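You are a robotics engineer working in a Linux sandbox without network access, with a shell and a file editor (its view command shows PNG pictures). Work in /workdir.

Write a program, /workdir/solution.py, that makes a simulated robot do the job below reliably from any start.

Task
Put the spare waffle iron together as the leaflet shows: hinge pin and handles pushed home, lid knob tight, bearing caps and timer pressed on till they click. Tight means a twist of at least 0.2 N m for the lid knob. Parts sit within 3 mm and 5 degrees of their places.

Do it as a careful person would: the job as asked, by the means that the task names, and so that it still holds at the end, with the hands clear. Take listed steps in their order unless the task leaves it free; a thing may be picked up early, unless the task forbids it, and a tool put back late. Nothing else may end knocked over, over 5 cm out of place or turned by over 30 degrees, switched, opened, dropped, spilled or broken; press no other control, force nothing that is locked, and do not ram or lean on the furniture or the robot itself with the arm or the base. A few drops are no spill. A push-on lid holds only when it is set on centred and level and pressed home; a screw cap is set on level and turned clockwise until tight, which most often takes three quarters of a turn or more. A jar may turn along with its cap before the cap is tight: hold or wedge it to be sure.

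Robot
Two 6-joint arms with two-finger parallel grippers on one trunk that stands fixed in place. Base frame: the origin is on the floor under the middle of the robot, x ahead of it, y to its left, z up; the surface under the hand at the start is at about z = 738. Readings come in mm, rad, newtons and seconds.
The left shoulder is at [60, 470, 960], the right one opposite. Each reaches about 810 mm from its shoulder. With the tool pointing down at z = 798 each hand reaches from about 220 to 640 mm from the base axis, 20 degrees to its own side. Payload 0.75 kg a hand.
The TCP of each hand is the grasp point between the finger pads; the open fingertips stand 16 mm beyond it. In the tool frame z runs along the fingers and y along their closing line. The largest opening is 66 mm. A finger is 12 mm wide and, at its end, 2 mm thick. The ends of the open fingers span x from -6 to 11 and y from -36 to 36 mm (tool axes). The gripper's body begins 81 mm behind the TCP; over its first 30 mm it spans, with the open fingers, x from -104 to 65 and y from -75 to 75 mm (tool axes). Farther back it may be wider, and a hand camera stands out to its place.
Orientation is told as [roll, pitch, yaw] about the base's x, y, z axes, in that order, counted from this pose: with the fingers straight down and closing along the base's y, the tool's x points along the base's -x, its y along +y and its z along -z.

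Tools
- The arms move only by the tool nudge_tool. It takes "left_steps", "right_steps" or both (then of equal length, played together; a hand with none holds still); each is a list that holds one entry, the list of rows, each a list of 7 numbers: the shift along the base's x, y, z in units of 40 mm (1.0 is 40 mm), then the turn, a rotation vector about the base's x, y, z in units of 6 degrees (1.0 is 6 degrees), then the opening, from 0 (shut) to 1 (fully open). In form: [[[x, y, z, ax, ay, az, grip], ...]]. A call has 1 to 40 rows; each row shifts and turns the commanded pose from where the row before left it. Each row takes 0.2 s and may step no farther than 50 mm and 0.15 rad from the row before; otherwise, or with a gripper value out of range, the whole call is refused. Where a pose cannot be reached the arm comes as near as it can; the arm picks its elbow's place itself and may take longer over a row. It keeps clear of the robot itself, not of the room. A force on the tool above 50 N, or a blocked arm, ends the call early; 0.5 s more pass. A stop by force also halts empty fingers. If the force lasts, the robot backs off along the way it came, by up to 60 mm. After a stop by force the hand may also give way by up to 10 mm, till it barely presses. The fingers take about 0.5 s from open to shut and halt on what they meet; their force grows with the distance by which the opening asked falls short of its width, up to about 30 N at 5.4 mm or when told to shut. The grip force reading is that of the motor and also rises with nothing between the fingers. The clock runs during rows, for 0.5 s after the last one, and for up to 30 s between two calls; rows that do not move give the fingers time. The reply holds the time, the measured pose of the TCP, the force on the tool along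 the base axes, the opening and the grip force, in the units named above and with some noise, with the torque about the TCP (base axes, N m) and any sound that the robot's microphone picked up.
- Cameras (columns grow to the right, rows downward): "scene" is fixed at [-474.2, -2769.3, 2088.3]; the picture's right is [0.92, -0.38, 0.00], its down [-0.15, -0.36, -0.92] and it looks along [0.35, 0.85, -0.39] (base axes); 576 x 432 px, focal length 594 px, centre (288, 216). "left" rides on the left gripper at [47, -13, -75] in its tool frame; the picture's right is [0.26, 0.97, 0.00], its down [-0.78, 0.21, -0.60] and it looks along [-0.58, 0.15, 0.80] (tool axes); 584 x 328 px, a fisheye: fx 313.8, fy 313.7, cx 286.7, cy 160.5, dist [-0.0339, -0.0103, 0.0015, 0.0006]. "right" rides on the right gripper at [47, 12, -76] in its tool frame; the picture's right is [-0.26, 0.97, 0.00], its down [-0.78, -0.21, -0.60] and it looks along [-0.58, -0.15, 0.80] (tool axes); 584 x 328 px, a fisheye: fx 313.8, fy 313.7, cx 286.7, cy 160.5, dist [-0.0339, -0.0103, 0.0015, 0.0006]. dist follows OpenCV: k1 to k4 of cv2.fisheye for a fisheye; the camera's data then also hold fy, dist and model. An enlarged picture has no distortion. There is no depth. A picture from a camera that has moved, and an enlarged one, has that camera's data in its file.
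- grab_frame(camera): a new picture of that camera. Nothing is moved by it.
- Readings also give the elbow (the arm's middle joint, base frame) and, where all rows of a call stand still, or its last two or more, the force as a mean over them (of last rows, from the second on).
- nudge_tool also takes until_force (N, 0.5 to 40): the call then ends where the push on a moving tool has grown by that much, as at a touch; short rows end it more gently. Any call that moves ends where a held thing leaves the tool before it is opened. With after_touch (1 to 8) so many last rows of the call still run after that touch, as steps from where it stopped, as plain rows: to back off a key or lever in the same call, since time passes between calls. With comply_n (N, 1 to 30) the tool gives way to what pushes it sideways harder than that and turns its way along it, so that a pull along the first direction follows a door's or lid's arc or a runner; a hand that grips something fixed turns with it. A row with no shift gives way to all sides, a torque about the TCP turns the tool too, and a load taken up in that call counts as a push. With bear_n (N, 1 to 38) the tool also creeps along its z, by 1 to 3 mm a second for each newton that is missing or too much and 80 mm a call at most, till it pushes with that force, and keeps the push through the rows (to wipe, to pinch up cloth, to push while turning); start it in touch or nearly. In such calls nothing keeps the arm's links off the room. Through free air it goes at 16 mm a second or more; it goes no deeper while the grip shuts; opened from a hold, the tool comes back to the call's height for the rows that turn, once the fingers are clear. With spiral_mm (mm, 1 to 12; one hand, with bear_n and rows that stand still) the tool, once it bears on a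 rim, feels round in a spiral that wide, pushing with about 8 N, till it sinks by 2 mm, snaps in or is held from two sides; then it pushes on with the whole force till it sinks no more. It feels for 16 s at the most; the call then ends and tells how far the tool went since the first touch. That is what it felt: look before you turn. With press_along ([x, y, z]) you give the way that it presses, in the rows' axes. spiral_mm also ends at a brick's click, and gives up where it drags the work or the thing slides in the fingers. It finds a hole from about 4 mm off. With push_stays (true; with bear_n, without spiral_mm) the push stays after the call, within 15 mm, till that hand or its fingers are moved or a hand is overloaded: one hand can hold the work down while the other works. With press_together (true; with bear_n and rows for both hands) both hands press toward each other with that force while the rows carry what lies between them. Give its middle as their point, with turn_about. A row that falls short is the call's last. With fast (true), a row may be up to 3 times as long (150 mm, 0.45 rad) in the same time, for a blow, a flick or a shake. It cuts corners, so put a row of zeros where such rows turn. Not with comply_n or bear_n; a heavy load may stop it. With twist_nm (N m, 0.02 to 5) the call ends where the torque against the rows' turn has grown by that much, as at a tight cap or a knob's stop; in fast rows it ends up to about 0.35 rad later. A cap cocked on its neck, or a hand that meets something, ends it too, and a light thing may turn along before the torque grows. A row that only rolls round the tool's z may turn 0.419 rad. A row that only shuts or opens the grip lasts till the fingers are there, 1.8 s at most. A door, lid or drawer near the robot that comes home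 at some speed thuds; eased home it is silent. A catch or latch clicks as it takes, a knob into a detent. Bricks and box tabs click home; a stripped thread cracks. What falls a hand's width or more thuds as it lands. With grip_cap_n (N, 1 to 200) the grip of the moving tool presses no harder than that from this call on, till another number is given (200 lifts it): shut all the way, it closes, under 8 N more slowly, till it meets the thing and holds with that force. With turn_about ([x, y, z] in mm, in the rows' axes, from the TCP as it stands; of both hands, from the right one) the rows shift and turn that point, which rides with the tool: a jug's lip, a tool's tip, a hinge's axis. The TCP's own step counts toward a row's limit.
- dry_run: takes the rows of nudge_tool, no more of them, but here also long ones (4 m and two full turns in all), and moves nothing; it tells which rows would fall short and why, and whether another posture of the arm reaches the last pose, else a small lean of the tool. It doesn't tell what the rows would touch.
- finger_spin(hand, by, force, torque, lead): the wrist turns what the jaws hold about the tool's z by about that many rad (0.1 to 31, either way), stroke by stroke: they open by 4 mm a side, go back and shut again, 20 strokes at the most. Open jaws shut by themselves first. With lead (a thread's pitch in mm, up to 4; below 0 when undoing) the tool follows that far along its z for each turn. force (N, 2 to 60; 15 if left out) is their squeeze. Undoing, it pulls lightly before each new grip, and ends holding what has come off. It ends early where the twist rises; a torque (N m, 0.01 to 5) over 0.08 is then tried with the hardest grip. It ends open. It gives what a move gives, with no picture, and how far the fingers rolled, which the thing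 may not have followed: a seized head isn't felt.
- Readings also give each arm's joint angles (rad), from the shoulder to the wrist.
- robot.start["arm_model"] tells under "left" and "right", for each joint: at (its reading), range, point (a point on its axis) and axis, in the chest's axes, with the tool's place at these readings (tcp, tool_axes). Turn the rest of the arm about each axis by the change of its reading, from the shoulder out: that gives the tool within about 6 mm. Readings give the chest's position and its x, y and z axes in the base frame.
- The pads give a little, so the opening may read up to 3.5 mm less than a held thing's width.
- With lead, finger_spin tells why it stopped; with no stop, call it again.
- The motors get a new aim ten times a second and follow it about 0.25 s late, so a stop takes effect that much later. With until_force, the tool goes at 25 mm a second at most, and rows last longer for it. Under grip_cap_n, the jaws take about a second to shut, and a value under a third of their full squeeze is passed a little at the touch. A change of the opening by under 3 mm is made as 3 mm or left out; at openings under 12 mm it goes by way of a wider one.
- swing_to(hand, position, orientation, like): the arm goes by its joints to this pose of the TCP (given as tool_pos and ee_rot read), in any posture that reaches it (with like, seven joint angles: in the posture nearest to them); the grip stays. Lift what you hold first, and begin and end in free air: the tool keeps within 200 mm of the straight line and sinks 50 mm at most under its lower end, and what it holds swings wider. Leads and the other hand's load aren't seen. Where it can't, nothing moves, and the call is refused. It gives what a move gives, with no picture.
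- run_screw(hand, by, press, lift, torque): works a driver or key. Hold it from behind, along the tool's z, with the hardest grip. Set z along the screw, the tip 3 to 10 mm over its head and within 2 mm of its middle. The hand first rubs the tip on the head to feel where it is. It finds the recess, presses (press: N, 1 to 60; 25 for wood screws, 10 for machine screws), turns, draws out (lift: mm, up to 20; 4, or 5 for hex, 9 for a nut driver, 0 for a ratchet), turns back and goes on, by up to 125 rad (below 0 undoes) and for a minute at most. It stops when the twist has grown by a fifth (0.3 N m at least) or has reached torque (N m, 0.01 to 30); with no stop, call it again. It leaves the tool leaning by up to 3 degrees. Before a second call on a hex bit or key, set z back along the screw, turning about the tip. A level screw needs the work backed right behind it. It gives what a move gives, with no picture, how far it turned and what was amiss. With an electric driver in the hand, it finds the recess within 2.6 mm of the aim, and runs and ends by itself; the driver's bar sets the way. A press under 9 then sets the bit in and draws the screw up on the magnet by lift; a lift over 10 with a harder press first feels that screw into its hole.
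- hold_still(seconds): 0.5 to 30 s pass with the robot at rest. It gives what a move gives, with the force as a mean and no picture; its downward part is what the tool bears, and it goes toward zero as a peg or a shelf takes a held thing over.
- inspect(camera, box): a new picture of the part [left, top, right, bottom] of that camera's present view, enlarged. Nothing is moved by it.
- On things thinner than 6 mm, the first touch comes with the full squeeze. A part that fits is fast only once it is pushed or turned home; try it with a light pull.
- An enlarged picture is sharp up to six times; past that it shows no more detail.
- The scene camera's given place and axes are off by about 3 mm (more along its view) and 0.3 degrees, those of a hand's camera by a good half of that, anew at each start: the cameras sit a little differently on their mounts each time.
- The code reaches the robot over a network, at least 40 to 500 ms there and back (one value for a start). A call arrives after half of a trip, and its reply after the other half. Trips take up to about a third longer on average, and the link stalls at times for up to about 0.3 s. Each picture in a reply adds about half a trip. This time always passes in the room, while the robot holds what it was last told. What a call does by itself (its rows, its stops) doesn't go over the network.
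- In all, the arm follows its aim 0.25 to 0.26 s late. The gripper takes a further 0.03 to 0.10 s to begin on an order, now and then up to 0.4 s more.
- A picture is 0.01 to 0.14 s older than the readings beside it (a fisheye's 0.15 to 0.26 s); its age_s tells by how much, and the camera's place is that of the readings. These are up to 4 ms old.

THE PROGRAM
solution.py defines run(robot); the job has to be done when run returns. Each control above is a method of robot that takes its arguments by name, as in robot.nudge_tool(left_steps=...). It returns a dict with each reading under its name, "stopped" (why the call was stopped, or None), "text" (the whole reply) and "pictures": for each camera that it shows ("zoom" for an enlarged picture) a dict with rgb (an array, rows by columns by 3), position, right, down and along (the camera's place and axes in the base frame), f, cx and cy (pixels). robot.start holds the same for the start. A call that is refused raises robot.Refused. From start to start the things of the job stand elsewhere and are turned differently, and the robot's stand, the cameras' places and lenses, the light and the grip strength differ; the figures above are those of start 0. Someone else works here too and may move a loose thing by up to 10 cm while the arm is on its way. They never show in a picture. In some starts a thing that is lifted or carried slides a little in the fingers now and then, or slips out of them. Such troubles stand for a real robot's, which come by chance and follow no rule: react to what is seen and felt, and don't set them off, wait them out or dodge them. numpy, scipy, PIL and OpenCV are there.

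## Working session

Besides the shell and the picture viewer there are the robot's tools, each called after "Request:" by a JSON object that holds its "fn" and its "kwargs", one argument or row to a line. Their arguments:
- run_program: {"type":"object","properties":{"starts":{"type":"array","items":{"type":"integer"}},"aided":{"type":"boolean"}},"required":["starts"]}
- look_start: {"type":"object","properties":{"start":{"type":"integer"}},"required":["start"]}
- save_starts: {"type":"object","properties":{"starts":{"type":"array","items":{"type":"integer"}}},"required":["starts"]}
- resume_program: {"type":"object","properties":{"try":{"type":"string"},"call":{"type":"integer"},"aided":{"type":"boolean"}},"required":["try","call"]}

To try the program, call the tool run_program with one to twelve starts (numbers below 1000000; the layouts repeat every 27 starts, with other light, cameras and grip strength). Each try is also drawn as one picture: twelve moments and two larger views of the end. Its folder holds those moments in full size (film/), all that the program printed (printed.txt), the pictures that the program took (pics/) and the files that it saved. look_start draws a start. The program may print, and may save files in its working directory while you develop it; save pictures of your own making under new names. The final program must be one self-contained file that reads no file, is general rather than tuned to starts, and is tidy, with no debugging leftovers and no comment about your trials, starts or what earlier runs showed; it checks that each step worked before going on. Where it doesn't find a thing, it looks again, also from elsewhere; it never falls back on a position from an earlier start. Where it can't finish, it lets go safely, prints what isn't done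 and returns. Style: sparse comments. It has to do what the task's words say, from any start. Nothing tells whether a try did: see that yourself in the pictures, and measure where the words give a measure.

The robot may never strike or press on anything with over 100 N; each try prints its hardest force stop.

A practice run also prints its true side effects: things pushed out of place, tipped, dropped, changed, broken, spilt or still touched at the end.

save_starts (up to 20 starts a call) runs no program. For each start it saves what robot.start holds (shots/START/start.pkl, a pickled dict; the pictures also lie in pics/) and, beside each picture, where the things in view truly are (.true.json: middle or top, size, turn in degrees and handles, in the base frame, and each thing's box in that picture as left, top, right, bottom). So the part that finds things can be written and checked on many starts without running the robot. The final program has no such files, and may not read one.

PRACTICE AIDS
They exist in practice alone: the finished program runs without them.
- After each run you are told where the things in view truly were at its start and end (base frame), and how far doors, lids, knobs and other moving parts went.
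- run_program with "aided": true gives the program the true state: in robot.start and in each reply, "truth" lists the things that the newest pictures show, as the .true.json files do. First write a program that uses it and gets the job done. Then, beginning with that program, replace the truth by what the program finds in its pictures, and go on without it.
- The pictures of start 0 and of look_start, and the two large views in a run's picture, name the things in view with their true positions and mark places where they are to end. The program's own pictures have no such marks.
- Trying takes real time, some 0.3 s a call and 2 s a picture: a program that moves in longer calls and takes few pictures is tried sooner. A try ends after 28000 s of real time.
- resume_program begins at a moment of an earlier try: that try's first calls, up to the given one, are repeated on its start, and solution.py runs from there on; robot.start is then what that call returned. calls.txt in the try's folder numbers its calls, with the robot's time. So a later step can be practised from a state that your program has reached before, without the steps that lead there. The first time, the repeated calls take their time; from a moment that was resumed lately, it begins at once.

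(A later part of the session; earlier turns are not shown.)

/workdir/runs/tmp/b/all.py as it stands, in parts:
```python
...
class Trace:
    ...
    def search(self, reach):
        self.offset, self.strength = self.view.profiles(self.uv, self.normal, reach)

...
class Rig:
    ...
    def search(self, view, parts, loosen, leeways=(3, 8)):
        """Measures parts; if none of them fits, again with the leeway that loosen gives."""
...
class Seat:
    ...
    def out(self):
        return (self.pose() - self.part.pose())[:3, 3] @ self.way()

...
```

```bash
cd /workdir && cat src/i_survey.py
```

```text
# ---------------------------------------------------------------- looking over the table

LARGE = (FRAME, EARED, BOSSED, LID, HOUSING, PAN)
SMALL = (BLOCK, HANDLE, PIN, TIMER, CAP, KNOB)
PAIRS = (BLOCK, HANDLE, CAP)
LOOKS = {"right": ((400, -560), (690, -620), (640, -360), (590, -150), (380, -260), (380, -80)),
         "left": ((400, 260), (680, 380), (630, 140), (560, -80), (380, -20))}
STENCILS = {}


def mouth_shape():
    s = Shape(1.0)
    s.prism(rectangle(pm(8), pm(6.1, 10))[::-1], (-35.6, 20), "x", caps=(CREASE, None), sides=False)
    return s.done()


MOUTH = mouth_shape()


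def telltale(kind, X):
    """The edges that tell a part from one that is much like it, or from itself turned round."""
    x, y, z = X.T
    return {EARED: abs(y) > 88, HOUSING: (z > 28) | (x > 182), PAN: z > 17, LID: abs(x) > 97}.get(kind, z > 16)


def by_pieces(fit, kind):
    """For each third of a part and for its telltale: the share that is in view, and how much of that fits."""
    eye = inv(fit.C)[:3, 3]
    X, seen, _ = fit.shape.facing(eye)
    seen[seen] = ~fit.shape.hides(X[seen], eye)
    along = X[:, np.ptp(X[:, :2], axis=0).argmax()]
    third = np.digitize(along, np.percentile(along[seen], (33, 67)))
    pieces = np.array([third == 0, third == 1, third == 2, telltale(kind, X)])
    t = fit.trace(9999)
    if len(t.uv) < 12:
        return np.zeros((2, 4))
    t.search(4)
    trust = t.pull(fit.C, max(1.0, 0.25 * fit.view.cam.f[0] / np.linalg.norm(eye)))[1]
    shown = pieces[:, t.index].sum(1)
    return shown / (pieces[:, seen].sum(1) + 1e-9), pieces[:, t.index] @ trust / (shown + 1e-9)


class Trial:
    """A kind of part tried at a place in a view."""

    def __init__(self, kind, local, fit, bar):
        self.kind, self.local, self.fit, self.rank, self.good = kind, local, fit, 0.0, False
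        if fit.shown > (60 if kind in LARGE else 10) and fit.strain < 30:
            shares, fits = by_pieces(fit, kind)
            worth = fit.worth() - max(0.0, 0.5 - tint(fit.view, kind, fit.C))
            self.rank = worth + 0.4 * (fits[3] - 0.5) * (shares[3] > 0.2) - 0.12 * (kind in (PAN, BOSSED))
            self.good = worth > bar and fits.min() > 0.35 and shares.min() > (0.4 if kind in LARGE else 0.7)


class Finder(Rig):
    def __init__(self, robot):
        super().__init__(robot)
        self.probe = Part(self.belief, KNOB, self.table, np.eye(4), np.zeros((6, 6)))
        self.turn, self.leads = 0, []

    def of_kind(self, kind):
        return [p for p in self.parts if p.kind is kind]

    def missing(self):
        return [k for k in LARGE + SMALL if len(self.of_kind(k)) < 1 + (k in PAIRS)]

    def unexplained(self, view, claimed=()):
        """The pixels that show no known thing."""
        back, other = inv(view.arm.eye.pose()), self.other(view.arm)
        covered = np.zeros(view.free.shape, np.uint8)
        clouds = [(apply(p.pose(), p.kind.coarse), 7) for p in self.parts] + [(P, 7) for P in claimed] + [
            (self.leaflet, 11), (apply(other.pose(), hand_points(66)), 15), (other.limbs(), 45)]
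        for P, radius in clouds:
            P = apply(back, P)
            P = P[P[:, 2] > 20]
            sizes = radius * view.cam.f[0] / np.linalg.norm(P, axis=1)
            for uv, size in zip(view.cam.pixels(P).round().astype(int).tolist(), sizes.round().astype(int).tolist()):
                cv2.circle(covered, uv, size, 1, -1)
        return covered == 0

    def candidates(self, view, kind, free):
        if kind not in STENCILS:
            STENCILS[kind] = Stencil(kind, UPRIGHT)
        eye = inv(self.table.pose()) @ view.arm.eye.pose()
        low, high = np.maximum(eye[:2, 3] - 430, (260 if kind in LARGE else 200, -860)), np.minimum(eye[:2, 3] + 430, (880, 620))
        sweep = Sweep(view, inv(eye), STENCILS[kind], low, high, free)
        return [(score, poses) for score, poses in sweep.places(kind.turns, 2 if kind in LARGE else 3)
                if np.linalg.norm((poses[0] - eye)[:3, 3]) < 600]

    def trial(self, view, kind, local, leeway):
        probe = self.probe
        probe.kind, probe.shape = kind, kind.shape
        probe.put(self.table, local, lying(local, 60, 30))
        wide = self.expect(view, probe)
        sight, up = unit(kind.shape.middle - inv(wide.C0)[:3, 3]), local[2, :3]
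        pinned = np.zeros((6, 6))
        pinned[:3, :3] = (np.eye(3) - np.outer(sight, sight)) / leeway ** 2
        pinned[3:, 3:] = np.outer(up, up) * (kind.shape.size / leeway) ** 2
        S = np.linalg.inv(np.linalg.inv(wide.S) + pinned)
        wide.C = Fit(view, kind.shape, wide.C0, (S + S.T) / 2, wide.others).best(self.belief.dice).C
        return Trial(kind, local, wide.refine(), 0.58 - 0.04 * self.turn)

    def adopt(self, trial):
        kind, local, fit, view = trial.kind, trial.local, trial.fit, trial.fit.view
        part = next((p for p in self.lost if p.kind is kind), None)
        if part is None:
            part = Part(self.belief, kind, self.table, local, lying(local, 60, 30))
        else:
            self.lost.remove(part)
            part.put(self.table, local, lying(local, 60, 30))
        self.belief.take(view.arm.eye, part, fit)
        part.trust, part.sense = 1, 0.0
        self.parts.append(part)
        self.record(view, part, fit, True)
        self.check_ends(view, part)
        if kind is FRAME and len(self.leaflet) == 1:
            self.leaflet = apply(part.pose(), crust(corners(pm(260), (135, 345), (0, 275)), 12.0))

    def crowded(self, kind, local):
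        P = apply(self.table.pose() @ local, kind.coarse)
        return any((nearest(cKDTree(apply(p.pose(), p.kind.coarse)[:, :2]), P[:, :2], 6) < 6).mean() > 0.2
                   for p in self.parts if p.parent is self.table)

    def find_large(self, view):
        """The best fit goes first; one that is too little in view is not taken, but keeps others off its place."""
        free, claimed = self.unexplained(view), []
        hints = [(kind, view.arm.eye.pose(), self.table.pose() @ T) for kind in self.missing() if kind in LARGE
                 for score, poses in self.candidates(view, kind, free) if score > 0.2 for T in poses]
        while hints:
            trials = [self.trial(view, kind, self.sighted_anew(view, eye, T), 5.0) for kind, eye, T in hints]
            self.noted(view, trials)
            best = max(trials, key=lambda t: t.rank)
            if best.good:
                self.adopt(best)
            elif best.rank > 0.55:
                claimed.append(apply(view.arm.eye.pose() @ best.fit.C, best.kind.coarse))
                self.follow_up(best)
            hints = [h for h, t in zip(hints, trials) if t.rank > 0.35 and t.kind in self.missing()
                     and t is not best and (gap(t.local, best.local)[0] > 100 or best.rank < 0.55 and not best.good)]
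        return claimed

    def sighted_anew(self, view, eye, T):
        """The place on the table that a view shows where it showed T, when its camera was thought to be at eye."""
        now = inv(self.table.pose()) @ view.arm.eye.pose()
        T = now @ inv(eye) @ T
        return flat(*(now + (T - now) * now[2, 3] / (now - T)[2, 3])[:2, 3], 0, yaw_of(T))

    def find_small(self, view, claimed):
        """Each place that may show a small part is enlarged, and all kinds that come into question are tried on it."""
        free, arm = self.unexplained(view, claimed), view.arm
        hints = [(score, kind, T) for kind in self.missing() if kind in SMALL
                 for score, poses in self.candidates(view, kind, free) if score > 0.45 for T in poses]
        for _, _, at in sorted(hints, key=lambda h: -h[0]):
            here = [h for h in hints if gap(h[2], at)[0] < 25]
            hints = [h for h in hints if gap(h[2], at)[0] >= 25]
            here = [(kind, T) for _, kind, T in here if kind in self.missing() and not self.crowded(kind, T)]
            if here:
                close = self.picture(arm, apply(self.table.pose() @ at, (0, 0, 15)), 130)
                trials = [self.trial(close, kind, T, 3.0) for kind, T in here]
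                self.noted(close, trials)
                best = max(trials, key=lambda t: t.rank)
                if best.good:
                    self.adopt(best)
                else:
                    self.follow_up(best)

    def follow_up(self, trial):
        if trial.rank > 0.68 - 0.06 * self.turn:
            self.leads.append((trial.kind, trial.fit.view.arm.eye.pose() @ trial.fit.C))

    def noted(self, view, trials):
        pass

    def check_ends(self, view, part):
        """A handle is open at one end only; True if it turns out to lie the other way round."""
        if part.kind is not HANDLE:
            return False
        fit, flip = self.expect(view, part), flat(0, 0, 0, np.pi)
        for k, C in ((1, fit.C), (-1, fit.C @ flip)):
            sight = inv(C)[:3, 3] - (-37, 0, 10)
            pixels = -unit(sight)[0] * 12 * view.cam.f[0] / np.linalg.norm(sight)
            t = Trace(view, MOUTH, C, fit.others)
            if pixels > 9 and len(t.uv) > 35:
                t.search(4)
                shown = t.pull(C, 1.0 + pixels / 30)[1].mean()
                part.sense += k * (shown - 0.52) * min(pixels / 15, 2.0)
                self.noted_end(view, part, k, pixels, shown)
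        if part.sense < 0:
            part.sense = -part.sense
            part.put(part.parent, part.local @ flip, spread(1.5, 1.5, 0.5, 0.5, 0.5, 1.5))
            return True
        return False

    def noted_end(self, *a):
        pass

    def measure_all(self, view, but=None, within=420):
        """Checks the parts near the camera; one that is missed in plain view too often counts as lost."""
        eye = view.arm.eye.pose()[:3, 3]
        near = [p for p in self.parts if p is not but and np.linalg.norm(p.centre() - eye) < within]
        for part in sorted(near, key=lambda p: (p.trust < 2, -p.shape.size)):
            seen = self.measure(view, part, 0.41 if part.trust > 1 else 0.51 - 0.03 * self.turn)
            part.trust = min(3, part.trust + (seen is True) - (seen is False and self.in_plain_view(view, part)))
            if part.trust <= 0 and part.parent is self.table and not part.fitted:
                self.lose(part)

    def scan(self, arm):
        view = self.picture(arm)
        self.measure_all(view, within=640)
        self.find_small(view, self.find_large(view))

    def find_mouth(self, arm, part):
        """Looks at a handle from one of its ends."""
        sideways = lambda T: -abs(unit((T @ arm.eye.local)[:3, 3] - part.centre()) @ part.pose()[:3, 0])
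        poses = [T for far in (230, 300, 380) for T in self.viewpoints(arm, part.centre(), far, (45, 35, 55))]
        if self.go_to_any(arm, sorted(poses, key=lambda T: sideways(T) + 0.1 * self.belief.dice.rand())):
            self.measure_all(self.picture(arm))
            close = self.picture(arm, part.centre(), 110)
            if part in self.parts and self.measure(close, part) and self.check_ends(close, part):
                self.measure(close, part)

    def in_plain_view(self, view, part):
        fit = self.expect(view, part)
        return by_pieces(fit, part.kind)[0].mean() > 0.7 and np.linalg.norm(fit.C[:3, 3]) < 540

    def look_at(self, arm, at, distance):
        at = at + self.belief.dice.randn(3) * (20, 20, 0) * self.turn
        steepness = np.roll((70, 60, 50, 40), -self.turn)
        if self.go_to_any(arm, self.viewpoints(arm, at, distance, steepness, (290, 120))):
            self.scan(arm)

    def survey(self):
        """Looks over the table till each part has been seen twice, in each round from other places."""
        for self.turn in range(4):
            for arm in self.arms[::-1]:
                mine = lambda T: outreach(arm.hand, T) < outreach(self.other(arm).hand, T)
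                self.leads += [(p.kind, p.pose()) for p in self.lost if mine(p.pose()) and not self.turn]
                looks = list(LOOKS[arm.hand])
                for _ in range(16):
                    self.leads = [(k, T) for k, T in self.leads if k in self.missing()]
                    lead = next((k for k, (_, T) in enumerate(self.leads) if mine(T)), None)
                    if lead is not None and (self.lost or not looks):
                        kind, T = self.leads.pop(lead)
                        self.look_at(arm, apply(T, kind.shape.middle), 300 + kind.shape.size)
                        self.leads = [(k, B) for k, B in self.leads if gap(T, B)[0] > 60]
                    elif looks and self.missing():
                        self.look_at(arm, apply(self.table.pose(), (*looks.pop(0), 0)), 450 - 35 * self.turn)
                for part in list(self.parts):
                    if part in self.parts and part.trust < 2 and mine(part.pose()):
                        self.look_at(arm, part.centre(), 260 + part.shape.size)
                for part in self.of_kind(HANDLE):
                    if part.sense < 0.25 and mine(part.pose()) and not part.fitted:
                        self.find_mouth(arm, part)
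                self.rest(arm)
        self.turn = 0
        if self.missing():
            raise Trouble("not found: " + ", ".join(kind.name for kind in self.missing()))
```

```bash
cd /workdir && for s in 1 7 10 14; do grep -E "^Trouble|Trouble:" runs/037_start$s/out.txt; done; sed -n '1,/LOST c60/p' runs/037_start10/out.txt | grep -E "look|GOOD|  v|LOST" | cut -c1-170 | sed 's/ tint.* at / at /' | head -60
```

```text
<run_path>.Trouble: not found: housing
<run_path>.Trouble: not found: handle
<run_path>.Trouble: not found: lid
<run_path>.Trouble: not found: lid knob
    v6 l fingers       ok  m0.88 n177 s 3.5 d(1.6 -1.0 -2.7 | 0.1 -0.0 -0.1) 
    v8 l fingers       ok  m0.87 n159 s 0.6 d(0.2 -0.0 -0.3 | 0.1 0.0 -0.1) 
    v10 r fingers       ok  m0.88 n177 s 4.1 d(-0.9 2.2 2.4 | -0.1 0.0 -0.0) 
    v12 r fingers       ok  m0.85 n166 s 1.5 d(-0.2 -0.0 0.5 | -0.0 0.1 -0.1) 
=== look right [ 400. -560.  740.] turn 0 c12 cpu 2 ['frame', 'eared grid', 'bossed grid', 'lid', 'housing', 'drip pan', 'bearing block', 'handle', 'hinge pin', 'timer', 
      try v14 drip pan      r0.66 GOOD m0.69 n154 s12.7 at [ 288. -852.]  true lid 394 mm -0 deg
    v14 r drip pan      ok  m0.69 n154 s12.7 d(-8.4 3.8 -3.8 | 0.6 2.2 0.8) err [-479.42 -317.23   -2.18] -56.9
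      try v15 bearing cap   r0.90 GOOD m0.79 n258 s 0.7 at [ 340. -289.]  true bearing cap 14 mm -1 deg
    v15 r bearing cap   ok  m0.79 n258 s 0.7 d(-3.6 -0.9 9.3 | 0.5 -0.4 -0.5) err [5.33 9.26 1.19] -1.4
=== look right [ 690. -620.  738.] turn 0 c22 cpu 14 ['frame', 'eared grid', 'bossed grid', 'lid', 'housing', 'bearing block', 'handle', 'hinge pin', 'timer', 'bearing ca
    v24 r drip pan      BAD m0.22 n124 s14.0 d(13.6 -11.1 1.0 | 0.1 -1.0 0.9) err [-477.07 -319.67    1.19] -57.0
=== look right [ 640. -360.  738.] turn 0 c33 cpu 28 ['frame', 'eared grid', 'bossed grid', 'lid', 'housing', 'bearing block', 'handle', 'hinge pin', 'timer', 'bearing ca
    v35 r drip pan      ok  m0.81 n 12 s13.6 d(40.0 30.9 8.3 | 2.0 0.1 0.4) err [-416.83 -323.41   -2.81] -46.8
      try v36 handle        r0.97 GOOD m0.86 n204 s 7.3 at [ 560. -363.]  true handle 12 mm 9 deg
      try v36 handle        r0.82 GOOD m0.75 n204 s 9.2 at [ 559. -363.]  true handle 12 mm -171 deg
    v36 r handle        ok  m0.86 n204 s 7.3 d(-1.0 -0.5 3.1 | -1.2 0.4 -1.7) err [ 4.37  0.41 -2.24] 9.9
      try v37 bearing block r0.92 GOOD m0.80 n294 s 1.4 at [423. -69.]  true bearing cap 26 mm -10 deg
    v37 r bearing block ok  m0.80 n294 s 1.4 d(3.0 12.6 3.3 | -0.4 -0.0 4.3) err [-48.24 -16.16  -2.  ] 9.5
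      try v38 lid knob      r0.63 GOOD m0.63 n158 s 1.8 at [ 807. -238.]  true frame 222 mm -1 deg
    v38 r lid knob      ok  m0.63 n158 s 1.8 d(-19.7 -8.8 0.9 | -0.0 -0.1 16.0) err [ 491.91 -194.99   -2.06] -0.0
=== look right [ 590. -150.  735.] turn 0 c41 cpu 44 ['frame', 'eared grid', 'bossed grid', 'lid', 'housing', 'bearing block', 'handle', 'hinge pin', 'timer', 'bearing ca
    v43 r handle        ok  m0.77 n 62 s25.3 d(-10.7 -18.0 5.6 | 0.2 1.1 0.4) err [ 6.2   9.13 -3.19] 6.9
      try v43 frame         r0.73 GOOD m0.71 n151 s19.3 at [603. -99.]  true frame 25 mm 7 deg
      try v43 frame         r0.73 GOOD m0.71 n151 s20.4 at [603. -99.]  true frame 25 mm 7 deg
      try v43 frame         r0.66 GOOD m0.69 n149 s19.2 at [603. -99.]  true frame 25 mm -173 deg
    v43 r frame         ok  m0.71 n151 s19.3 d(-3.0 11.7 -12.7 | -0.9 -1.0 -0.2) err [-15.96  15.11  -3.65] 6.0
      try v45 timer         r0.88 GOOD m0.76 n329 s 0.7 at [ 448. -153.]  true timer 11 mm 6 deg
    v45 r timer         ok  m0.76 n329 s 0.7 d(0.2 0.3 -0.5 | -0.1 -0.0 0.6) err [-10.89   0.04  -3.55] 5.6
=== look right [ 380. -260.  733.] turn 0 c50 cpu 62 ['eared grid', 'bossed grid', 'lid', 'housing', 'bearing block', 'handle', 'hinge pin', 'bearing cap']
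    v52 r frame         BAD m0.38 n117 s18.5 d(3.6 -4.0 4.3 | 0.8 0.1 -0.1) err [-15.45  15.32  -3.56] 6.0
    v52 r bearing cap   BAD m0.78 n 61 s38.9 d(4.6 -12.1 1.9 | -0.4 -0.0 -0.2) err [-24.72   9.52  -3.55] 5.1
LOST c52 bearing cap
    v52 r timer         BAD m0.38 n 75 s15.5 d(2.8 3.4 4.8 | 0.5 0.1 0.3) err [-10.89   0.04  -3.55] 5.6
LOST c52 timer
    v52 r bearing block BAD m0.71 n 61 s49.2 d(16.2 -4.2 -3.5 | 0.2 0.1 0.4) err [-23.81   6.9   -3.54] 5.6
      try v53 bearing cap   r0.87 GOOD m0.80 n231 s10.6 at [ 329. -293.]  true bearing cap 13 mm 6 deg
    v53 r bearing cap   ok  m0.80 n231 s10.6 d(2.9 -0.6 -3.4 | 0.2 0.7 -1.1) err [-6.9  11.59 -3.89] 5.7
      try v54 handle        r0.91 GOOD m0.81 n253 s 4.3 at [ 439. -218.]  true handle 27 mm 6 deg
      try v54 handle        r0.76 GOOD m0.68 n269 s 4.3 at [ 439. -218.]  true handle 27 mm -174 deg
    v54 r handle        ok  m0.81 n253 s 4.3 d(-4.0 -0.3 -2.6 | -0.3 -0.3 1.7) err [-13.65  22.21  -4.33] 5.7
      try v55 bearing cap   r0.90 GOOD m0.80 n283 s 1.1 at [377. -31.]  true bearing cap 36 mm 6 deg
    v55 r bearing cap   ok  m0.80 n283 s 1.1 d(-4.3 -6.7 0.1 | -0.0 -0.2 2.5) err [-31.4   17.    -4.24] 6.2
      try v56 hinge pin     r0.72 GOOD m0.69 n174 s 4.1 at [ 310. -211.]  true hinge pin 16 mm 6 deg
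    v56 r hinge pin     ok  m0.69 n174 s 4.1 d(3.8 4.4 -2.0 | -0.1 0.0 -1.1) err [-12.49   9.73  -4.64] 6.4
      try v57 timer         r0.83 GOOD m0.74 n342 s 0.7 at [ 438. -131.]  true timer 31 mm 5 deg
    v57 r timer         ok  m0.74 n342 s 0.7 d(-2.8 6.6 0.9 | 0.1 0.1 1.7) err [-21.15  22.26  -4.64] 5.3
      try v58 bearing block r0.83 GOOD m0.75 n309 s 2.0 at [ 429. -284.]  true bearing block 22 mm 6 deg
    v58 r bearing block ok  m0.75 n309 s 2.0 d(10.0 0.1 -0.3 | 0.0 0.2 1.9) err [-4.97 21.01 -4.52] 5.7
=== look right [380. -80. 732.] turn 0 c58 cpu 71 ['eared grid', 'bossed grid', 'lid', 'housing']
    v60 r handle        BAD m0.81 n 46 s66.4 d(15.9 -17.4 -5.2 | -0.0 -0.5 0.6) err [12.27  8.99 -4.51] 5.9
    v60 r frame         BAD m0.42 n130 s 3.8 d(2.9 -3.2 1.8 | 0.2 0.1 -0.3) err [-12.8   17.18  -4.53] 6.1
    v60 r hinge pin     BAD m0.37 n 39 s13.2 d(1.6 4.4 0.6 | 0.3 -0.2 -0.3) err [-12.39   9.44  -4.52] 6.3
    v60 r handle        BAD m0.49 n 58 s31.0 d(-2.2 7.0 0.9 | 0.2 -0.2 -0.1) err [-12.29  22.04  -4.52] 5.7
LOST c60 handle
```

```bash
cd /workdir && grep -E "try v(14|24) " runs/037_start10/out.txt | cut -c1-190; echo; grep -E "look|GOOD|LOST" runs/037_start1/out.txt | grep -E "look left|housing|eared|bossed" | cut -c1-200 | sed 's/ tint.* at / at /; s/cpu.*//' | sed -n '7,32p'; python - <<'EOF'
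import cv2, numpy as np, re
def first_left(s):
    t=open(f'runs/037_start{s}/out.txt').read()
    return int(re.search(r'look left .*? c(\d+)', t).group(1))+2
ims=[cv2.imread(f'runs/037_start{s}/v{n:04d}.jpg') for s,n in ((10,14),(10,24),(1,first_left(1)),(7,14))]
cv2.imwrite('tmp/a.png', np.vstack([np.hstack(ims[:2]),np.hstack(ims[2:])]))
EOF
```

```text
      try v14 drip pan      r0.66 GOOD m0.69 n154 s12.7 tint 1.00 sh[0.83 0.5  0.75 0.5 ] f[0.78 0.87 0.58 0.85] at [ 288. -852.]  true lid 394 mm -0 deg
      try v14 lid           r0.66 no   m0.57 n179 s13.4 tint 1.00 sh[0.38 1.   0.77 0.48] f[0.46 0.51 0.72 0.85] at [ 399. -480.]  true lid 5 mm -1 deg
      try v14 drip pan      r0.41 no   m0.52 n188 s 7.7 tint 1.00 sh[0.78 0.74 0.91 0.71] f[0.81 0.68 0.27 0.62] at [ 285. -693.]  true lid 247 mm 0 deg
      try v14 drip pan      r0.35 no   m0.60 n166 s 5.6 tint 1.00 sh[1.   1.   0.13 1.  ] f[0.71 0.53 0.72 0.22] at [ 302. -829.]  true lid 367 mm 89 deg
      try v24 lid           r0.47 no   m0.48 n143 s 4.2 tint 1.00 sh[0.81 0.22 0.67 0.94] f[0.46 0.37 0.55 0.52] at [ 700. -818.]  true drip pan 310 mm 31 deg
      try v24 lid           r0.45 no   m0.46 n118 s 4.9 tint 1.00 sh[0.19 0.63 1.   0.87] f[0.37 0.24 0.61 0.53] at [ 709. -822.]  true drip pan 312 mm -144 deg
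      try v24 lid           r0.38 no   m0.35 n113 s 4.7 tint 1.00 sh[0.2  0.76 1.   0.69] f[0.18 0.32 0.5  0.62] at [ 756. -807.]  true drip pan 290 mm -148 deg
      try v24 bossed grid   r0.34 no   m0.49 n 72 s 3.1 tint 0.77 sh[0.15 0.94 0.67 1.  ] f[0.53 0.46 0.51 0.47] at [ 707. -185.]  true frame 109 mm -1 deg
      try v24 lid           r0.44 no   m0.44 n118 s 4.3 tint 1.00 sh[0.18 0.64 1.   0.86] f[0.4  0.26 0.62 0.55] at [ 709. -822.]  true drip pan 312 mm -144 deg
      try v24 lid           r0.37 no   m0.36 n118 s 8.1 tint 1.00 sh[0.12 0.75 1.   0.69] f[0.18 0.3  0.5  0.62] at [ 733. -805.]  true drip pan 291 mm -146 deg
      try v24 lid           r0.39 no   m0.35 n116 s 1.2 tint 1.00 sh[0.13 0.75 1.   0.69] f[0.22 0.35 0.48 0.61] at [ 736. -807.]  true drip pan 293 mm -148 deg

=== look right [283. -21. 751.] turn 0 c42 
=== look left [400. 260. 742.] turn 0 c51 
      try v53 bossed grid   r0.60 GOOD m0.73 n124 s 4.0 at [577. 203.]  true eared grid 54 mm 0 deg
=== look left [680. 380. 740.] turn 0 c53 
=== look left [630. 140. 741.] turn 0 c55 
      try v57 bossed grid   r0.52 GOOD m0.65 n169 s 2.6 at [592. 180.]  true eared grid 36 mm 1 deg
=== look left [560. -80. 741.] turn 0 c57 
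      try v59 eared grid    r0.71 GOOD m0.71 n204 s29.5 at [596. 195.]  true eared grid 34 mm 1 deg
      try v59 eared grid    r0.70 GOOD m0.71 n204 s29.0 at [596. 195.]  true eared grid 34 mm 1 deg
      try v59 bossed grid   r0.54 GOOD m0.69 n145 s 4.3 at [585. 196.]  true eared grid 44 mm 2 deg
      try v59 bossed grid   r0.54 GOOD m0.68 n145 s 4.5 at [585. 196.]  true eared grid 44 mm 1 deg
=== look left [380. -20. 741.] turn 0 c59 
=== look right [ 400. -560.  742.] turn 1 c62 
=== look right [ 690. -620.  741.] turn 1 c64 
=== look right [ 640. -360.  741.] turn 1 c66 
=== look right [ 590. -150.  741.] turn 1 c68 
=== look right [ 380. -260.  742.] turn 1 c70 
=== look right [380. -80. 741.] turn 1 c72 
=== look left [400. 260. 741.] turn 1 c78 
=== look left [680. 380. 741.] turn 1 c80 
      try v82 bossed grid   r0.60 GOOD m0.75 n177 s21.4 at [641. 388.]  true bossed grid 28 mm -1 deg
      try v82 bossed grid   r0.60 GOOD m0.75 n177 s22.0 at [641. 388.]  true bossed grid 28 mm -1 deg
=== look left [630. 140. 741.] turn 1 c82 
=== look left [560. -80. 742.] turn 1 c84 
=== look left [380. -20. 741.] turn 1 c86 
=== look left [595. 195. 754.] turn 1 c88 
```

View /workdir/tmp/a.png

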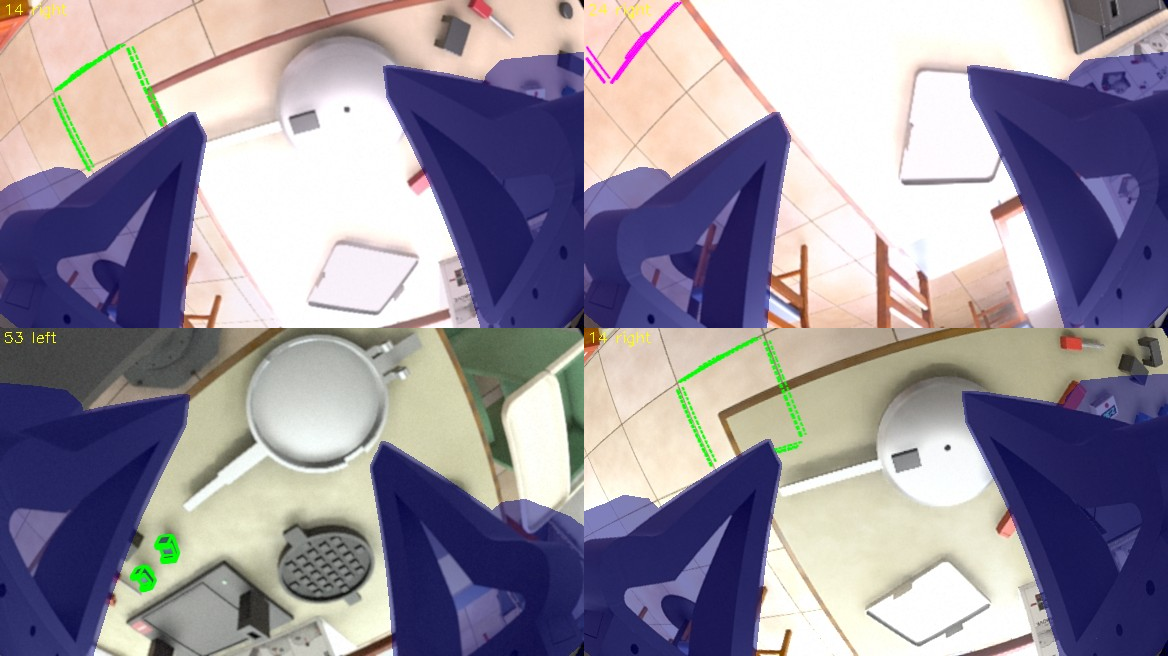

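```bash
cd /workdir && grep -E "v53 " runs/037_start1/out.txt | cut -c1-200 | head -8;  sed -n '1,/look left/p' runs/037_start1/out.txt | grep -E "^    v" | cut -c1-130 | sed -n '5,22p'; echo; grep -E "knob|LOST" runs/037_start14/out.txt | grep -v look | cut -c1-200 | head -14
```

```text
    v53 l bearing block ok  m0.70 n 57 s 9.5 d(27.4 -48.5 -17.2 | -2.1 -1.0 3.7) err [-35.73   8.37  -2.33] 3.2
    v53 l bearing block ok  m0.73 n 50 s15.1 d(-12.9 -0.8 -16.1 | -1.4 -1.5 -3.7) err [-28.38   7.29  -2.8 ] 2.6
      try v53 eared grid    r0.67 no   m0.64 n143 s20.7 tint 0.94 sh[1. 1. 1. 1.] f[0.66 0.66 0.67 0.77] at [584. 200.]  true eared grid 46 mm 3 deg
      try v53 housing       r0.64 no   m0.67 n168 s27.4 tint 1.00 sh[1. 1. 1. 1.] f[0.65 0.66 0.72 0.71] at [316. 317.]  true housing 51 mm 2 deg
      try v53 bossed grid   r0.60 GOOD m0.73 n124 s 4.0 tint 0.98 sh[1. 1. 1. 1.] f[0.78 0.56 0.84 0.53] at [577. 203.]  true eared grid 54 mm 0 deg
      try v53 eared grid    r0.56 no   m0.58 n149 s 5.0 tint 0.91 sh[1. 1. 1. 1.] f[0.67 0.66 0.48 0.5 ] at [572. 204.]  true eared grid 60 mm 3 deg
      try v53 housing       r0.63 no   m0.67 n168 s28.3 tint 1.00 sh[1. 1. 1. 1.] f[0.65 0.66 0.71 0.71] at [316. 317.]  true housing 51 mm 2 deg
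    v14 r lid           ok  m0.67 n165 s 0.5 d(1.0 1.4 -0.2 | 1.0 -1.2 -1.1) err [-19.97   8.28  -4.45] 5.7
    v14 r drip pan      ok  m0.66 n132 s13.8 d(12.3 -17.2 -10.9 | 0.7 2.3 -5.0) err [-6.59 42.41 -2.47] 5.8
    v15 r bearing cap   ok  m0.83 n254 s 2.1 d(-0.3 -2.8 -0.9 | 0.5 -0.5 2.3) err [-34.47   4.91  -1.92] 5.8
    v16 r lid knob      ok  m0.74 n156 s 1.1 d(3.9 1.6 3.5 | 0.2 0.2 -6.9) err [-23.25   0.88  -1.64] -0.0
    v17 r bearing cap   ok  m0.76 n143 s 2.2 d(3.8 4.4 -1.1 | 0.1 0.3 -0.3) err [-49.75   4.52  -1.56] 6.7
    v20 r lid           ok  m0.84 n 67 s 6.5 d(30.7 -11.0 -2.6 | 0.5 -1.7 -0.2) err [-3.89  7.59 -1.57] 1.3
    v20 r drip pan      ok  m0.70 n191 s14.8 d(7.9 -2.9 -6.8 | 0.2 0.5 0.0) err [-4.9  29.42 -1.43] 1.4
    v21 r handle        ok  m0.83 n242 s 0.1 d(2.7 -0.5 -0.6 | 0.1 0.0 -0.4) err [-8.21 30.03 -1.37] 1.6
    v26 r lid           ok  m0.67 n159 s 4.2 d(-1.7 -2.1 0.2 | -0.2 -0.1 -0.4) err [-3.92 16.83 -0.06] 2.2
    v26 r drip pan      ok  m0.62 n171 s 3.1 d(0.5 -1.6 -1.9 | 0.1 0.2 -0.1) err [-4.17 29.23  0.06] 1.7
    v26 r handle        ok  m0.82 n 55 s 2.5 d(-0.7 0.5 -0.4 | 0.0 -0.0 -0.1) err [-9.48 29.8  -0.05] 1.9
    v30 r lid           ok  m0.67 n 86 s 6.5 d(-1.0 1.3 -1.1 | 0.1 0.3 0.0) err [-4.79 18.53 -0.58] 2.3
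    v30 r drip pan      ok  m0.71 n155 s 6.8 d(2.1 -1.5 0.2 | -0.1 -0.0 0.2) err [-4.57 30.5  -1.43] 1.8
    v30 r bearing cap   ok  m0.85 n 18 s 1.9 d(-2.1 -0.5 0.3 | 0.0 0.1 0.0) err [-20.71  16.44  -1.76] 2.3
    v30 r frame         ok  m0.72 n154 s 5.2 d(-1.1 4.1 -1.0 | -0.2 0.1 0.4) err [-19.24  26.12  -1.51] 2.9
    v33 r bearing block ok  m0.75 n316 s 0.1 d(4.2 0.7 0.1 | -0.0 -0.0 -4.0) err [-23.21  19.83  -1.52] 2.6
    v34 r bearing block ok  m0.73 n289 s 0.2 d(3.7 -0.5 0.3 | -0.0 -0.0 1.7) err [-19.65  20.37  -1.56] 2.6
    v37 r lid           ok  m0.61 n128 s10.5 d(0.9 -0.5 0.1 | 0.1 0.0 -0.1) err [-3.94 18.94 -1.78] 2.6

      try v16 lid knob      r0.34 no   m0.40 n119 s 6.3 tint 0.69 sh[1. 1. 1. 1.] f[0.52 0.46 0.19 0.4 ] at [ 324. -121.]  true bearing cap 26 mm 1 deg
      try v28 lid knob      r0.45 no   m0.45 n121 s 4.1 tint 0.57 sh[1. 1. 1. 1.] f[0.52 0.52 0.5  0.53] at [ 727. -257.]  true frame 174 mm 0 deg
      try v29 lid knob      r0.62 GOOD m0.60 n150 s 1.7 tint 0.88 sh[1. 1. 1. 1.] f[0.47 0.62 0.66 0.58] at [ 708. -353.]  true handle 195 mm 2 deg
    v29 r lid knob      ok  m0.60 n150 s 1.7 d(-0.0 -13.2 0.3 | -0.1 -0.2 5.1) err [ 459.07 -137.95    4.27] 0.0
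    v35 r lid knob      ok  m0.56 n 36 s 5.1 d(-6.5 -3.4 0.1 | 0.1 0.3 4.3) err [ 472.02 -130.98    3.59] 0.0
    v61 r lid knob      BAD m0.40 n 35 s 2.6 d(-1.2 -0.6 -0.9 | 0.0 0.1 -0.0) err [ 465.23 -112.78    3.36] 0.0
    v76 r lid knob      BAD m0.39 n 46 s 8.9 d(-0.2 -2.3 -0.4 | -0.0 0.1 4.5) err [ 472.66 -130.24    3.35] -0.0
LOST c76 lid knob
      try v97 lid knob      r0.74 no   m0.65 n 90 s 0.3 tint 0.99 sh[0.94 0.67 0.37 0.58] f[0.71 0.54 0.82 0.72] at [ 236. -205.]  true lid knob 17 mm 0 deg
      try v104 lid knob      r0.36 no   m0.38 n150 s 0.4 tint 0.93 sh[1. 1. 1. 1.] f[0.02 0.37 0.74 0.45] at [ 238. -201.]  true lid knob 18 mm 1 deg
      try v124 lid knob      r0.33 no   m0.39 n133 s 3.4 tint 1.00 sh[1. 1. 1. 1.] f[0.49 0.34 0.23 0.37] at [466. 493.]  true housing 274 mm 1 deg
      try v151 lid knob      r0.76 GOOD m0.69 n158 s 0.8 tint 0.97 sh[1. 1. 1. 1.] f[0.57 0.72 0.71 0.67] at [ 238. -199.]  true lid knob 19 mm 1 deg
    v151 r lid knob      ok  m0.69 n158 s 0.8 d(2.3 1.7 0.1 | -0.0 0.0 -15.9) err [-11.74  15.47   2.48] 0.0
    v153 r lid knob      BAD m0.29 n 56 s 1.4 d(-0.0 -0.7 0.0 | 0.0 0.0 -0.2) err [-11.76  15.55   2.26] 0.0
```

```bash
cd /workdir && cat src/e_belief.py; sed -n '/^def tint/,$p' src/g_find.py | head -40; cat rep.py
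```

```text
# ---------------------------------------------------------------- what is known, and how well

class Belief:
    """A Kalman filter over the arms' errors, the cameras' mounts and the places of all things."""

    def __init__(self):
        self.P = np.zeros((0, 0))
        self.nodes = []
        self.dice = np.random.RandomState(1)

    def add(self, node, cov):
        node.at = slice(len(self.P), len(self.P) + len(cov))
        self.P = np.pad(self.P, (0, len(cov)))
        self.P[node.at, node.at] = cov
        self.nodes.append(node)

    def fade(self, at, kept, cov):
        self.P[at, :] *= kept
        self.P[:, at] *= kept
        self.P[at, at] += cov

    def relative(self, eye, body):
        """The body's pose in the camera, its slopes against the state, and its covariance."""
        C = inv(eye.pose()) @ body.pose()
        G = body.slopes() - adjoint(inv(C)) @ eye.slopes()
        return C, G, G @ self.P @ G.T + spread(0.1, 0.1, 0.1, 0.05, 0.05, 0.05)

    def take(self, eye, body, fit):
        C, G, S = self.relative(eye, body)
        PG = self.P @ G.T
        gain = PG @ np.linalg.inv(S)
        dx = gain @ unscrew(inv(C) @ fit.taken)
        goal = C @ screw(G @ dx)
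        for _ in range(2):
            for node in self.nodes:
                node.shift(dx[node.at])
            dx = gain @ unscrew(inv(body.pose()) @ eye.pose() @ goal)
        self.P = self.P - PG @ np.linalg.solve(np.eye(6) + fit.H @ S, fit.H) @ PG.T
        self.P = (self.P + self.P.T) / 2


class Body:
    def __init__(self, belief, parent, local, cov, shape=None):
        self.belief, self.parent, self.local, self.shape = belief, parent, local, shape
        belief.add(self, cov)

    def pose(self):
        return self.local if self.parent is None else self.parent.pose() @ self.local

    def slopes(self):
        if self.parent is None:
            G = np.zeros((6, len(self.belief.P)))
        else:
            G = adjoint(inv(self.local)) @ self.parent.slopes()
        G[:, self.at] += np.eye(6)
        return G

    def shift(self, dx):
        self.local = self.local @ screw(dx)

    def put(self, parent, local, cov):
        self.parent, self.local = parent, local
        self.belief.fade(self.at, 0.0, cov)

    def loosen(self, cov):
        self.belief.fade(self.at, 1.0, cov)


class Fit:
    """The pose C of a shape in a view, from its edges and a prior (C0, S)."""

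    def __init__(self, view, shape, C0, S, others=(), start=None):
        self.view, self.shape, self.C0, self.S, self.others = view, shape, C0, S, others
        self.C = C0 if start is None else start
        self.H = np.zeros((6, 6))
        self.match = self.shown = self.strain = 0.0

    def trace(self, most=400):
        return Trace(self.view, self.shape, self.C, self.others, most)

    def guesses(self, dice, count=3):
        """The likeliest poses, by trying many from the prior on the edge maps."""
        t = self.trace(140)
        if len(t.uv) < 12:
            return []
        root = np.linalg.cholesky(self.S)
        P, cam = apply(self.C, t.X), self.view.cam
        flow = np.array([cam.pixels(apply(self.C @ screw(0.01 * e), t.X)) - cam.pixels(P) for e in root.T]) * 100
        reach = np.sqrt(np.mean(((flow * t.normal).sum(2) ** 2).sum(0)))
        if reach < 1.5:
            return [self.C]
        t.weight /= t.weight.sum()

        def scores(z, blur):
            uv = t.uv.astype(np.float32) + np.tensordot(z.astype(np.float32), flow.astype(np.float32), 1) + 0.5
            u, v = (np.clip(uv[..., k], 0, self.view.size[k] - 1).astype(int) for k in (0, 1))
            return self.view.edge_maps(blur)[t.bin, v, u] @ t.weight - 0.004 * (z * z).sum(1)

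        blur = 2 if reach < 5 else 4 if reach < 18 else 7
        z = dice.randn(int(np.clip(60 * reach ** 1.7, 600, 16000)), 6) * 1.3
        z[0] = 0
        score, found = scores(z, blur), []
        across = (flow * t.normal).sum(2)
        metric = (across * t.weight) @ across.T
        jog = np.linalg.cholesky(np.linalg.inv(np.eye(6) + metric / blur ** 2))
        for _ in range(count):
            best = z[score.argmax()]
            score[(((z - best) @ metric) * (z - best)).sum(1) < (1.2 * blur) ** 2] = -9
            for size, fine in ((1.0, blur), (0.6, min(blur, 4)), (0.4, 2), (0.2, 2)):
                near = best + np.vstack([np.zeros(6), dice.randn(300, 6) @ jog.T * size])
                best = near[scores(near, fine).argmax()]
            found.append(self.C @ screw(root @ best))
        return found

    def refine(self):
        stiff = np.linalg.inv(self.S)
        for reach, blurs in ((8, (2.5, 2.0, 1.6, 1.3)), (4, (1.2, 1.0, 1.0))):
            t = self.trace()
            if len(t.uv) < 12:
                self.match = self.shown = 0.0
                return self
            t.search(reach)
            scale = self.view.cam.f[0] / np.linalg.norm(apply(self.C, t.X), axis=1)
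            for blur in blurs:
                d, trust = t.pull(self.C, blur)
                w = trust * t.weight
                w *= min(0.3, 24 / (w.sum() + 1e-9)) / (0.45 ** 2 + (0.22 * scale) ** 2)
                J = t.slopes(self.C)
                self.H = (J.T * w) @ J
                off = unscrew(inv(self.C0) @ self.C)
                self.C = self.C @ screw(np.linalg.solve(self.H + stiff, (J.T * w) @ d - stiff @ off))
        weight = t.weight * np.where(t.outline, 1.0, 0.5)
        self.shown = t.weight.sum()
        self.match = t.pull(self.C, np.maximum(1.0, 0.25 * scale)[:, None])[1] @ weight / weight.sum()
        self.soften(t.X, np.median(scale), stiff)
        return self

    def soften(self, X, scale, stiff):
        """Allows for the errors that all edges of one view share, and for more if the fit is strained."""
        middle = X.mean(0)
        sight = middle - inv(self.C)[:3, 3]
        radius = max(np.sqrt(((X - middle) ** 2).sum(1).mean()), 5.0)
        error = np.hypot(0.15, 0.25 / scale)
        N = np.diag(np.r_[np.full(3, error), np.full(3, error / radius + 0.03 * DEG)] ** 2)
        N[:3, :3] += np.outer(sight, sight) * (1.3 * error / radius) ** 2
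        N = adjoint(pose(middle)) @ N @ adjoint(pose(middle)).T
        H = self.H + 0.01 * stiff
        seen = np.linalg.solve(H, (H + stiff) @ unscrew(inv(self.C0) @ self.C))
        N = N + np.linalg.inv(H)
        self.strain = seen @ np.linalg.solve(N + self.S, seen)
        self.H = np.linalg.inv(N * max(1.0, self.strain / 7))
        self.taken = self.C0 @ screw(np.linalg.solve(self.H + stiff, self.H @ seen))

    def worth(self):
        return self.match - 0.004 * self.strain

    def best(self, dice, count=3):
        fits = [Fit(self.view, self.shape, self.C0, self.S, self.others, C).refine()
                for C in self.guesses(dice, count)]
        return max(fits, key=Fit.worth, default=self)
def tint(view, kind, C):
    """How well the colours in a view agree with a part at C."""
    P = some(kind.skin, 1500)
    uv = view.cam.pixels(apply(C, P))
    shown = view.inside(uv) & ~kind.shape.hides(P, inv(C)[:3, 3], -1.5)
    colour, (u, v) = paint(kind, P)[shown], uv[shown].round().astype(int).T
    agree = [min(1.0, colours(view)[c, v, u][colour == c].mean() * (3 if c == GREEN else 1))
             for c in np.unique(colour) if c >= 0 and (colour == c).sum() > 3]
    return np.mean(agree) if agree else 1.0


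class Stencil:
    """What a part that rests in a given way shows from above: rows of x, y, level, direction or colour, weight."""

    def __init__(self, kind, rest):
        s, above = kind.shape, apply(inv(rest), (0, 0, 5000))
        X, seen, outline = s.facing(above)
        P, D = apply(rest, X), s.D @ rest[:3, :3].T
        keep = seen & (np.abs(D[:, 2]) < 0.3) & ~s.hides(X, above)
        keep &= (np.maximum(s.A @ rest[2, :3], s.B @ rest[2, :3]) > 0.5) & (P[:, 2] > 3)
        level = lambda z: np.round(z / 6) * 6
        edges = np.c_[P[:, :2], level(P[:, 2]), np.arctan2(D[:, 1], D[:, 0]), 1.0 + outline]
        self.edges = some(edges[keep], 110)
        self.edges[:, 4] /= self.edges[:, 4].sum()
        P, colour = apply(rest, kind.skin), paint(kind, kind.skin)
        keep = (colour >= 0) & ~s.hides(kind.skin, above, -0.8)
        groups = [some(np.c_[P[:, :2], level(P[:, 2]), colour][keep & (colour == c)], 16) for c in set(colour[keep])]
        self.spots = np.vstack([np.zeros((0, 5))] + [np.c_[g, np.full(len(g), 0.6 / len(g) / len(groups))]
                                                     for g in groups])
        self.reach = np.linalg.norm(self.edges[:, :2], axis=1).max()


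class Sweep:
    """Slides a stencil over a view that is laid out on the table, within a rectangle of it."""

    def __init__(self, view, C, stencil, low, high, free):
        self.view, self.C, self.stencil, self.free = view, C, stencil, free
        self.cell = np.clip(stencil.reach / 28, 1.5, 4.0)
        self.pad = int(stencil.reach / self.cell) + 6
        self.count = np.maximum(((high - low) / self.cell).astype(int), 1)
"""rep.py RUN : replays recorded survey views through the finder"""
import pickle,os,sys,glob
src=''.join(open(f).read() for f in sorted(glob.glob('/workdir/src/[a-z]_*.py'))+['/workdir/src/dev_log.py'])
os.makedirs('/workdir/runs/tmp/r',exist_ok=True); os.chdir('/workdir/runs/tmp/r'); open('all.py','w').write(src)
for f in glob.glob('v*.jpg'): os.remove(f)
exec(compile(src,'all.py','exec'))
run=sys.argv[1]; s=int(run.split('start')[1]); V=pickle.load(open(f'/workdir/runs/{run}/views.pkl','rb'))[:int(sys.argv[2])]
class Fake:
    n=0
f=Fake(); f.start=pickle.load(open(f'/workdir/shots/{s}/start.pkl','rb')); f.truth=[]
K={k.name:k for k in LARGE+SMALL}; allt={}
for v in V:
    for n,T in v.get('truth',[]): allt[n,tuple((T[:2,3]/10).round())]=(K[n],T,0)
f.truth=list(allt.values())
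class Dev(Logged,Finder):
    def picture(self,arm,*a):
        view=View(self.v['pic']); view.arm=arm; arm.mask(view); 
        if getattr(self,'last',None) is self.v: return self.cur[1]
        self.last=self.v; self.flush(); self.cur=(f.n,view,[]); return view
    def set_grip(self,arm,w): self.next()
    def next(self):
        self.v=V.pop(0); f.n=self.v['n']; self.note(self.v['reply'])
    def candidates(self,view,kind,free):
        t=time.process_time(); r=super().candidates(view,kind,free)
        say('   cand',kind.name,'%.2fs'%(time.process_time()-t),[(round(float(s),2),round(min(np.linalg.norm(B[:2,3]-P[0][:2,3]) for k,B,_ in f.truth if k is kind))) for s,P in r]); return r
w=Dev(f)
for arm in w.arms: w.calibrate_mount(arm)
while V:
    w.next(); say('=== view',f.n,w.v['hand'],'cpu %.0f'%time.process_time()); w.scan(w.left if w.v['hand']=='left' else w.right)
w.flush(); print('missing',[k.name for k in w.missing()],'cpu',time.process_time())
```

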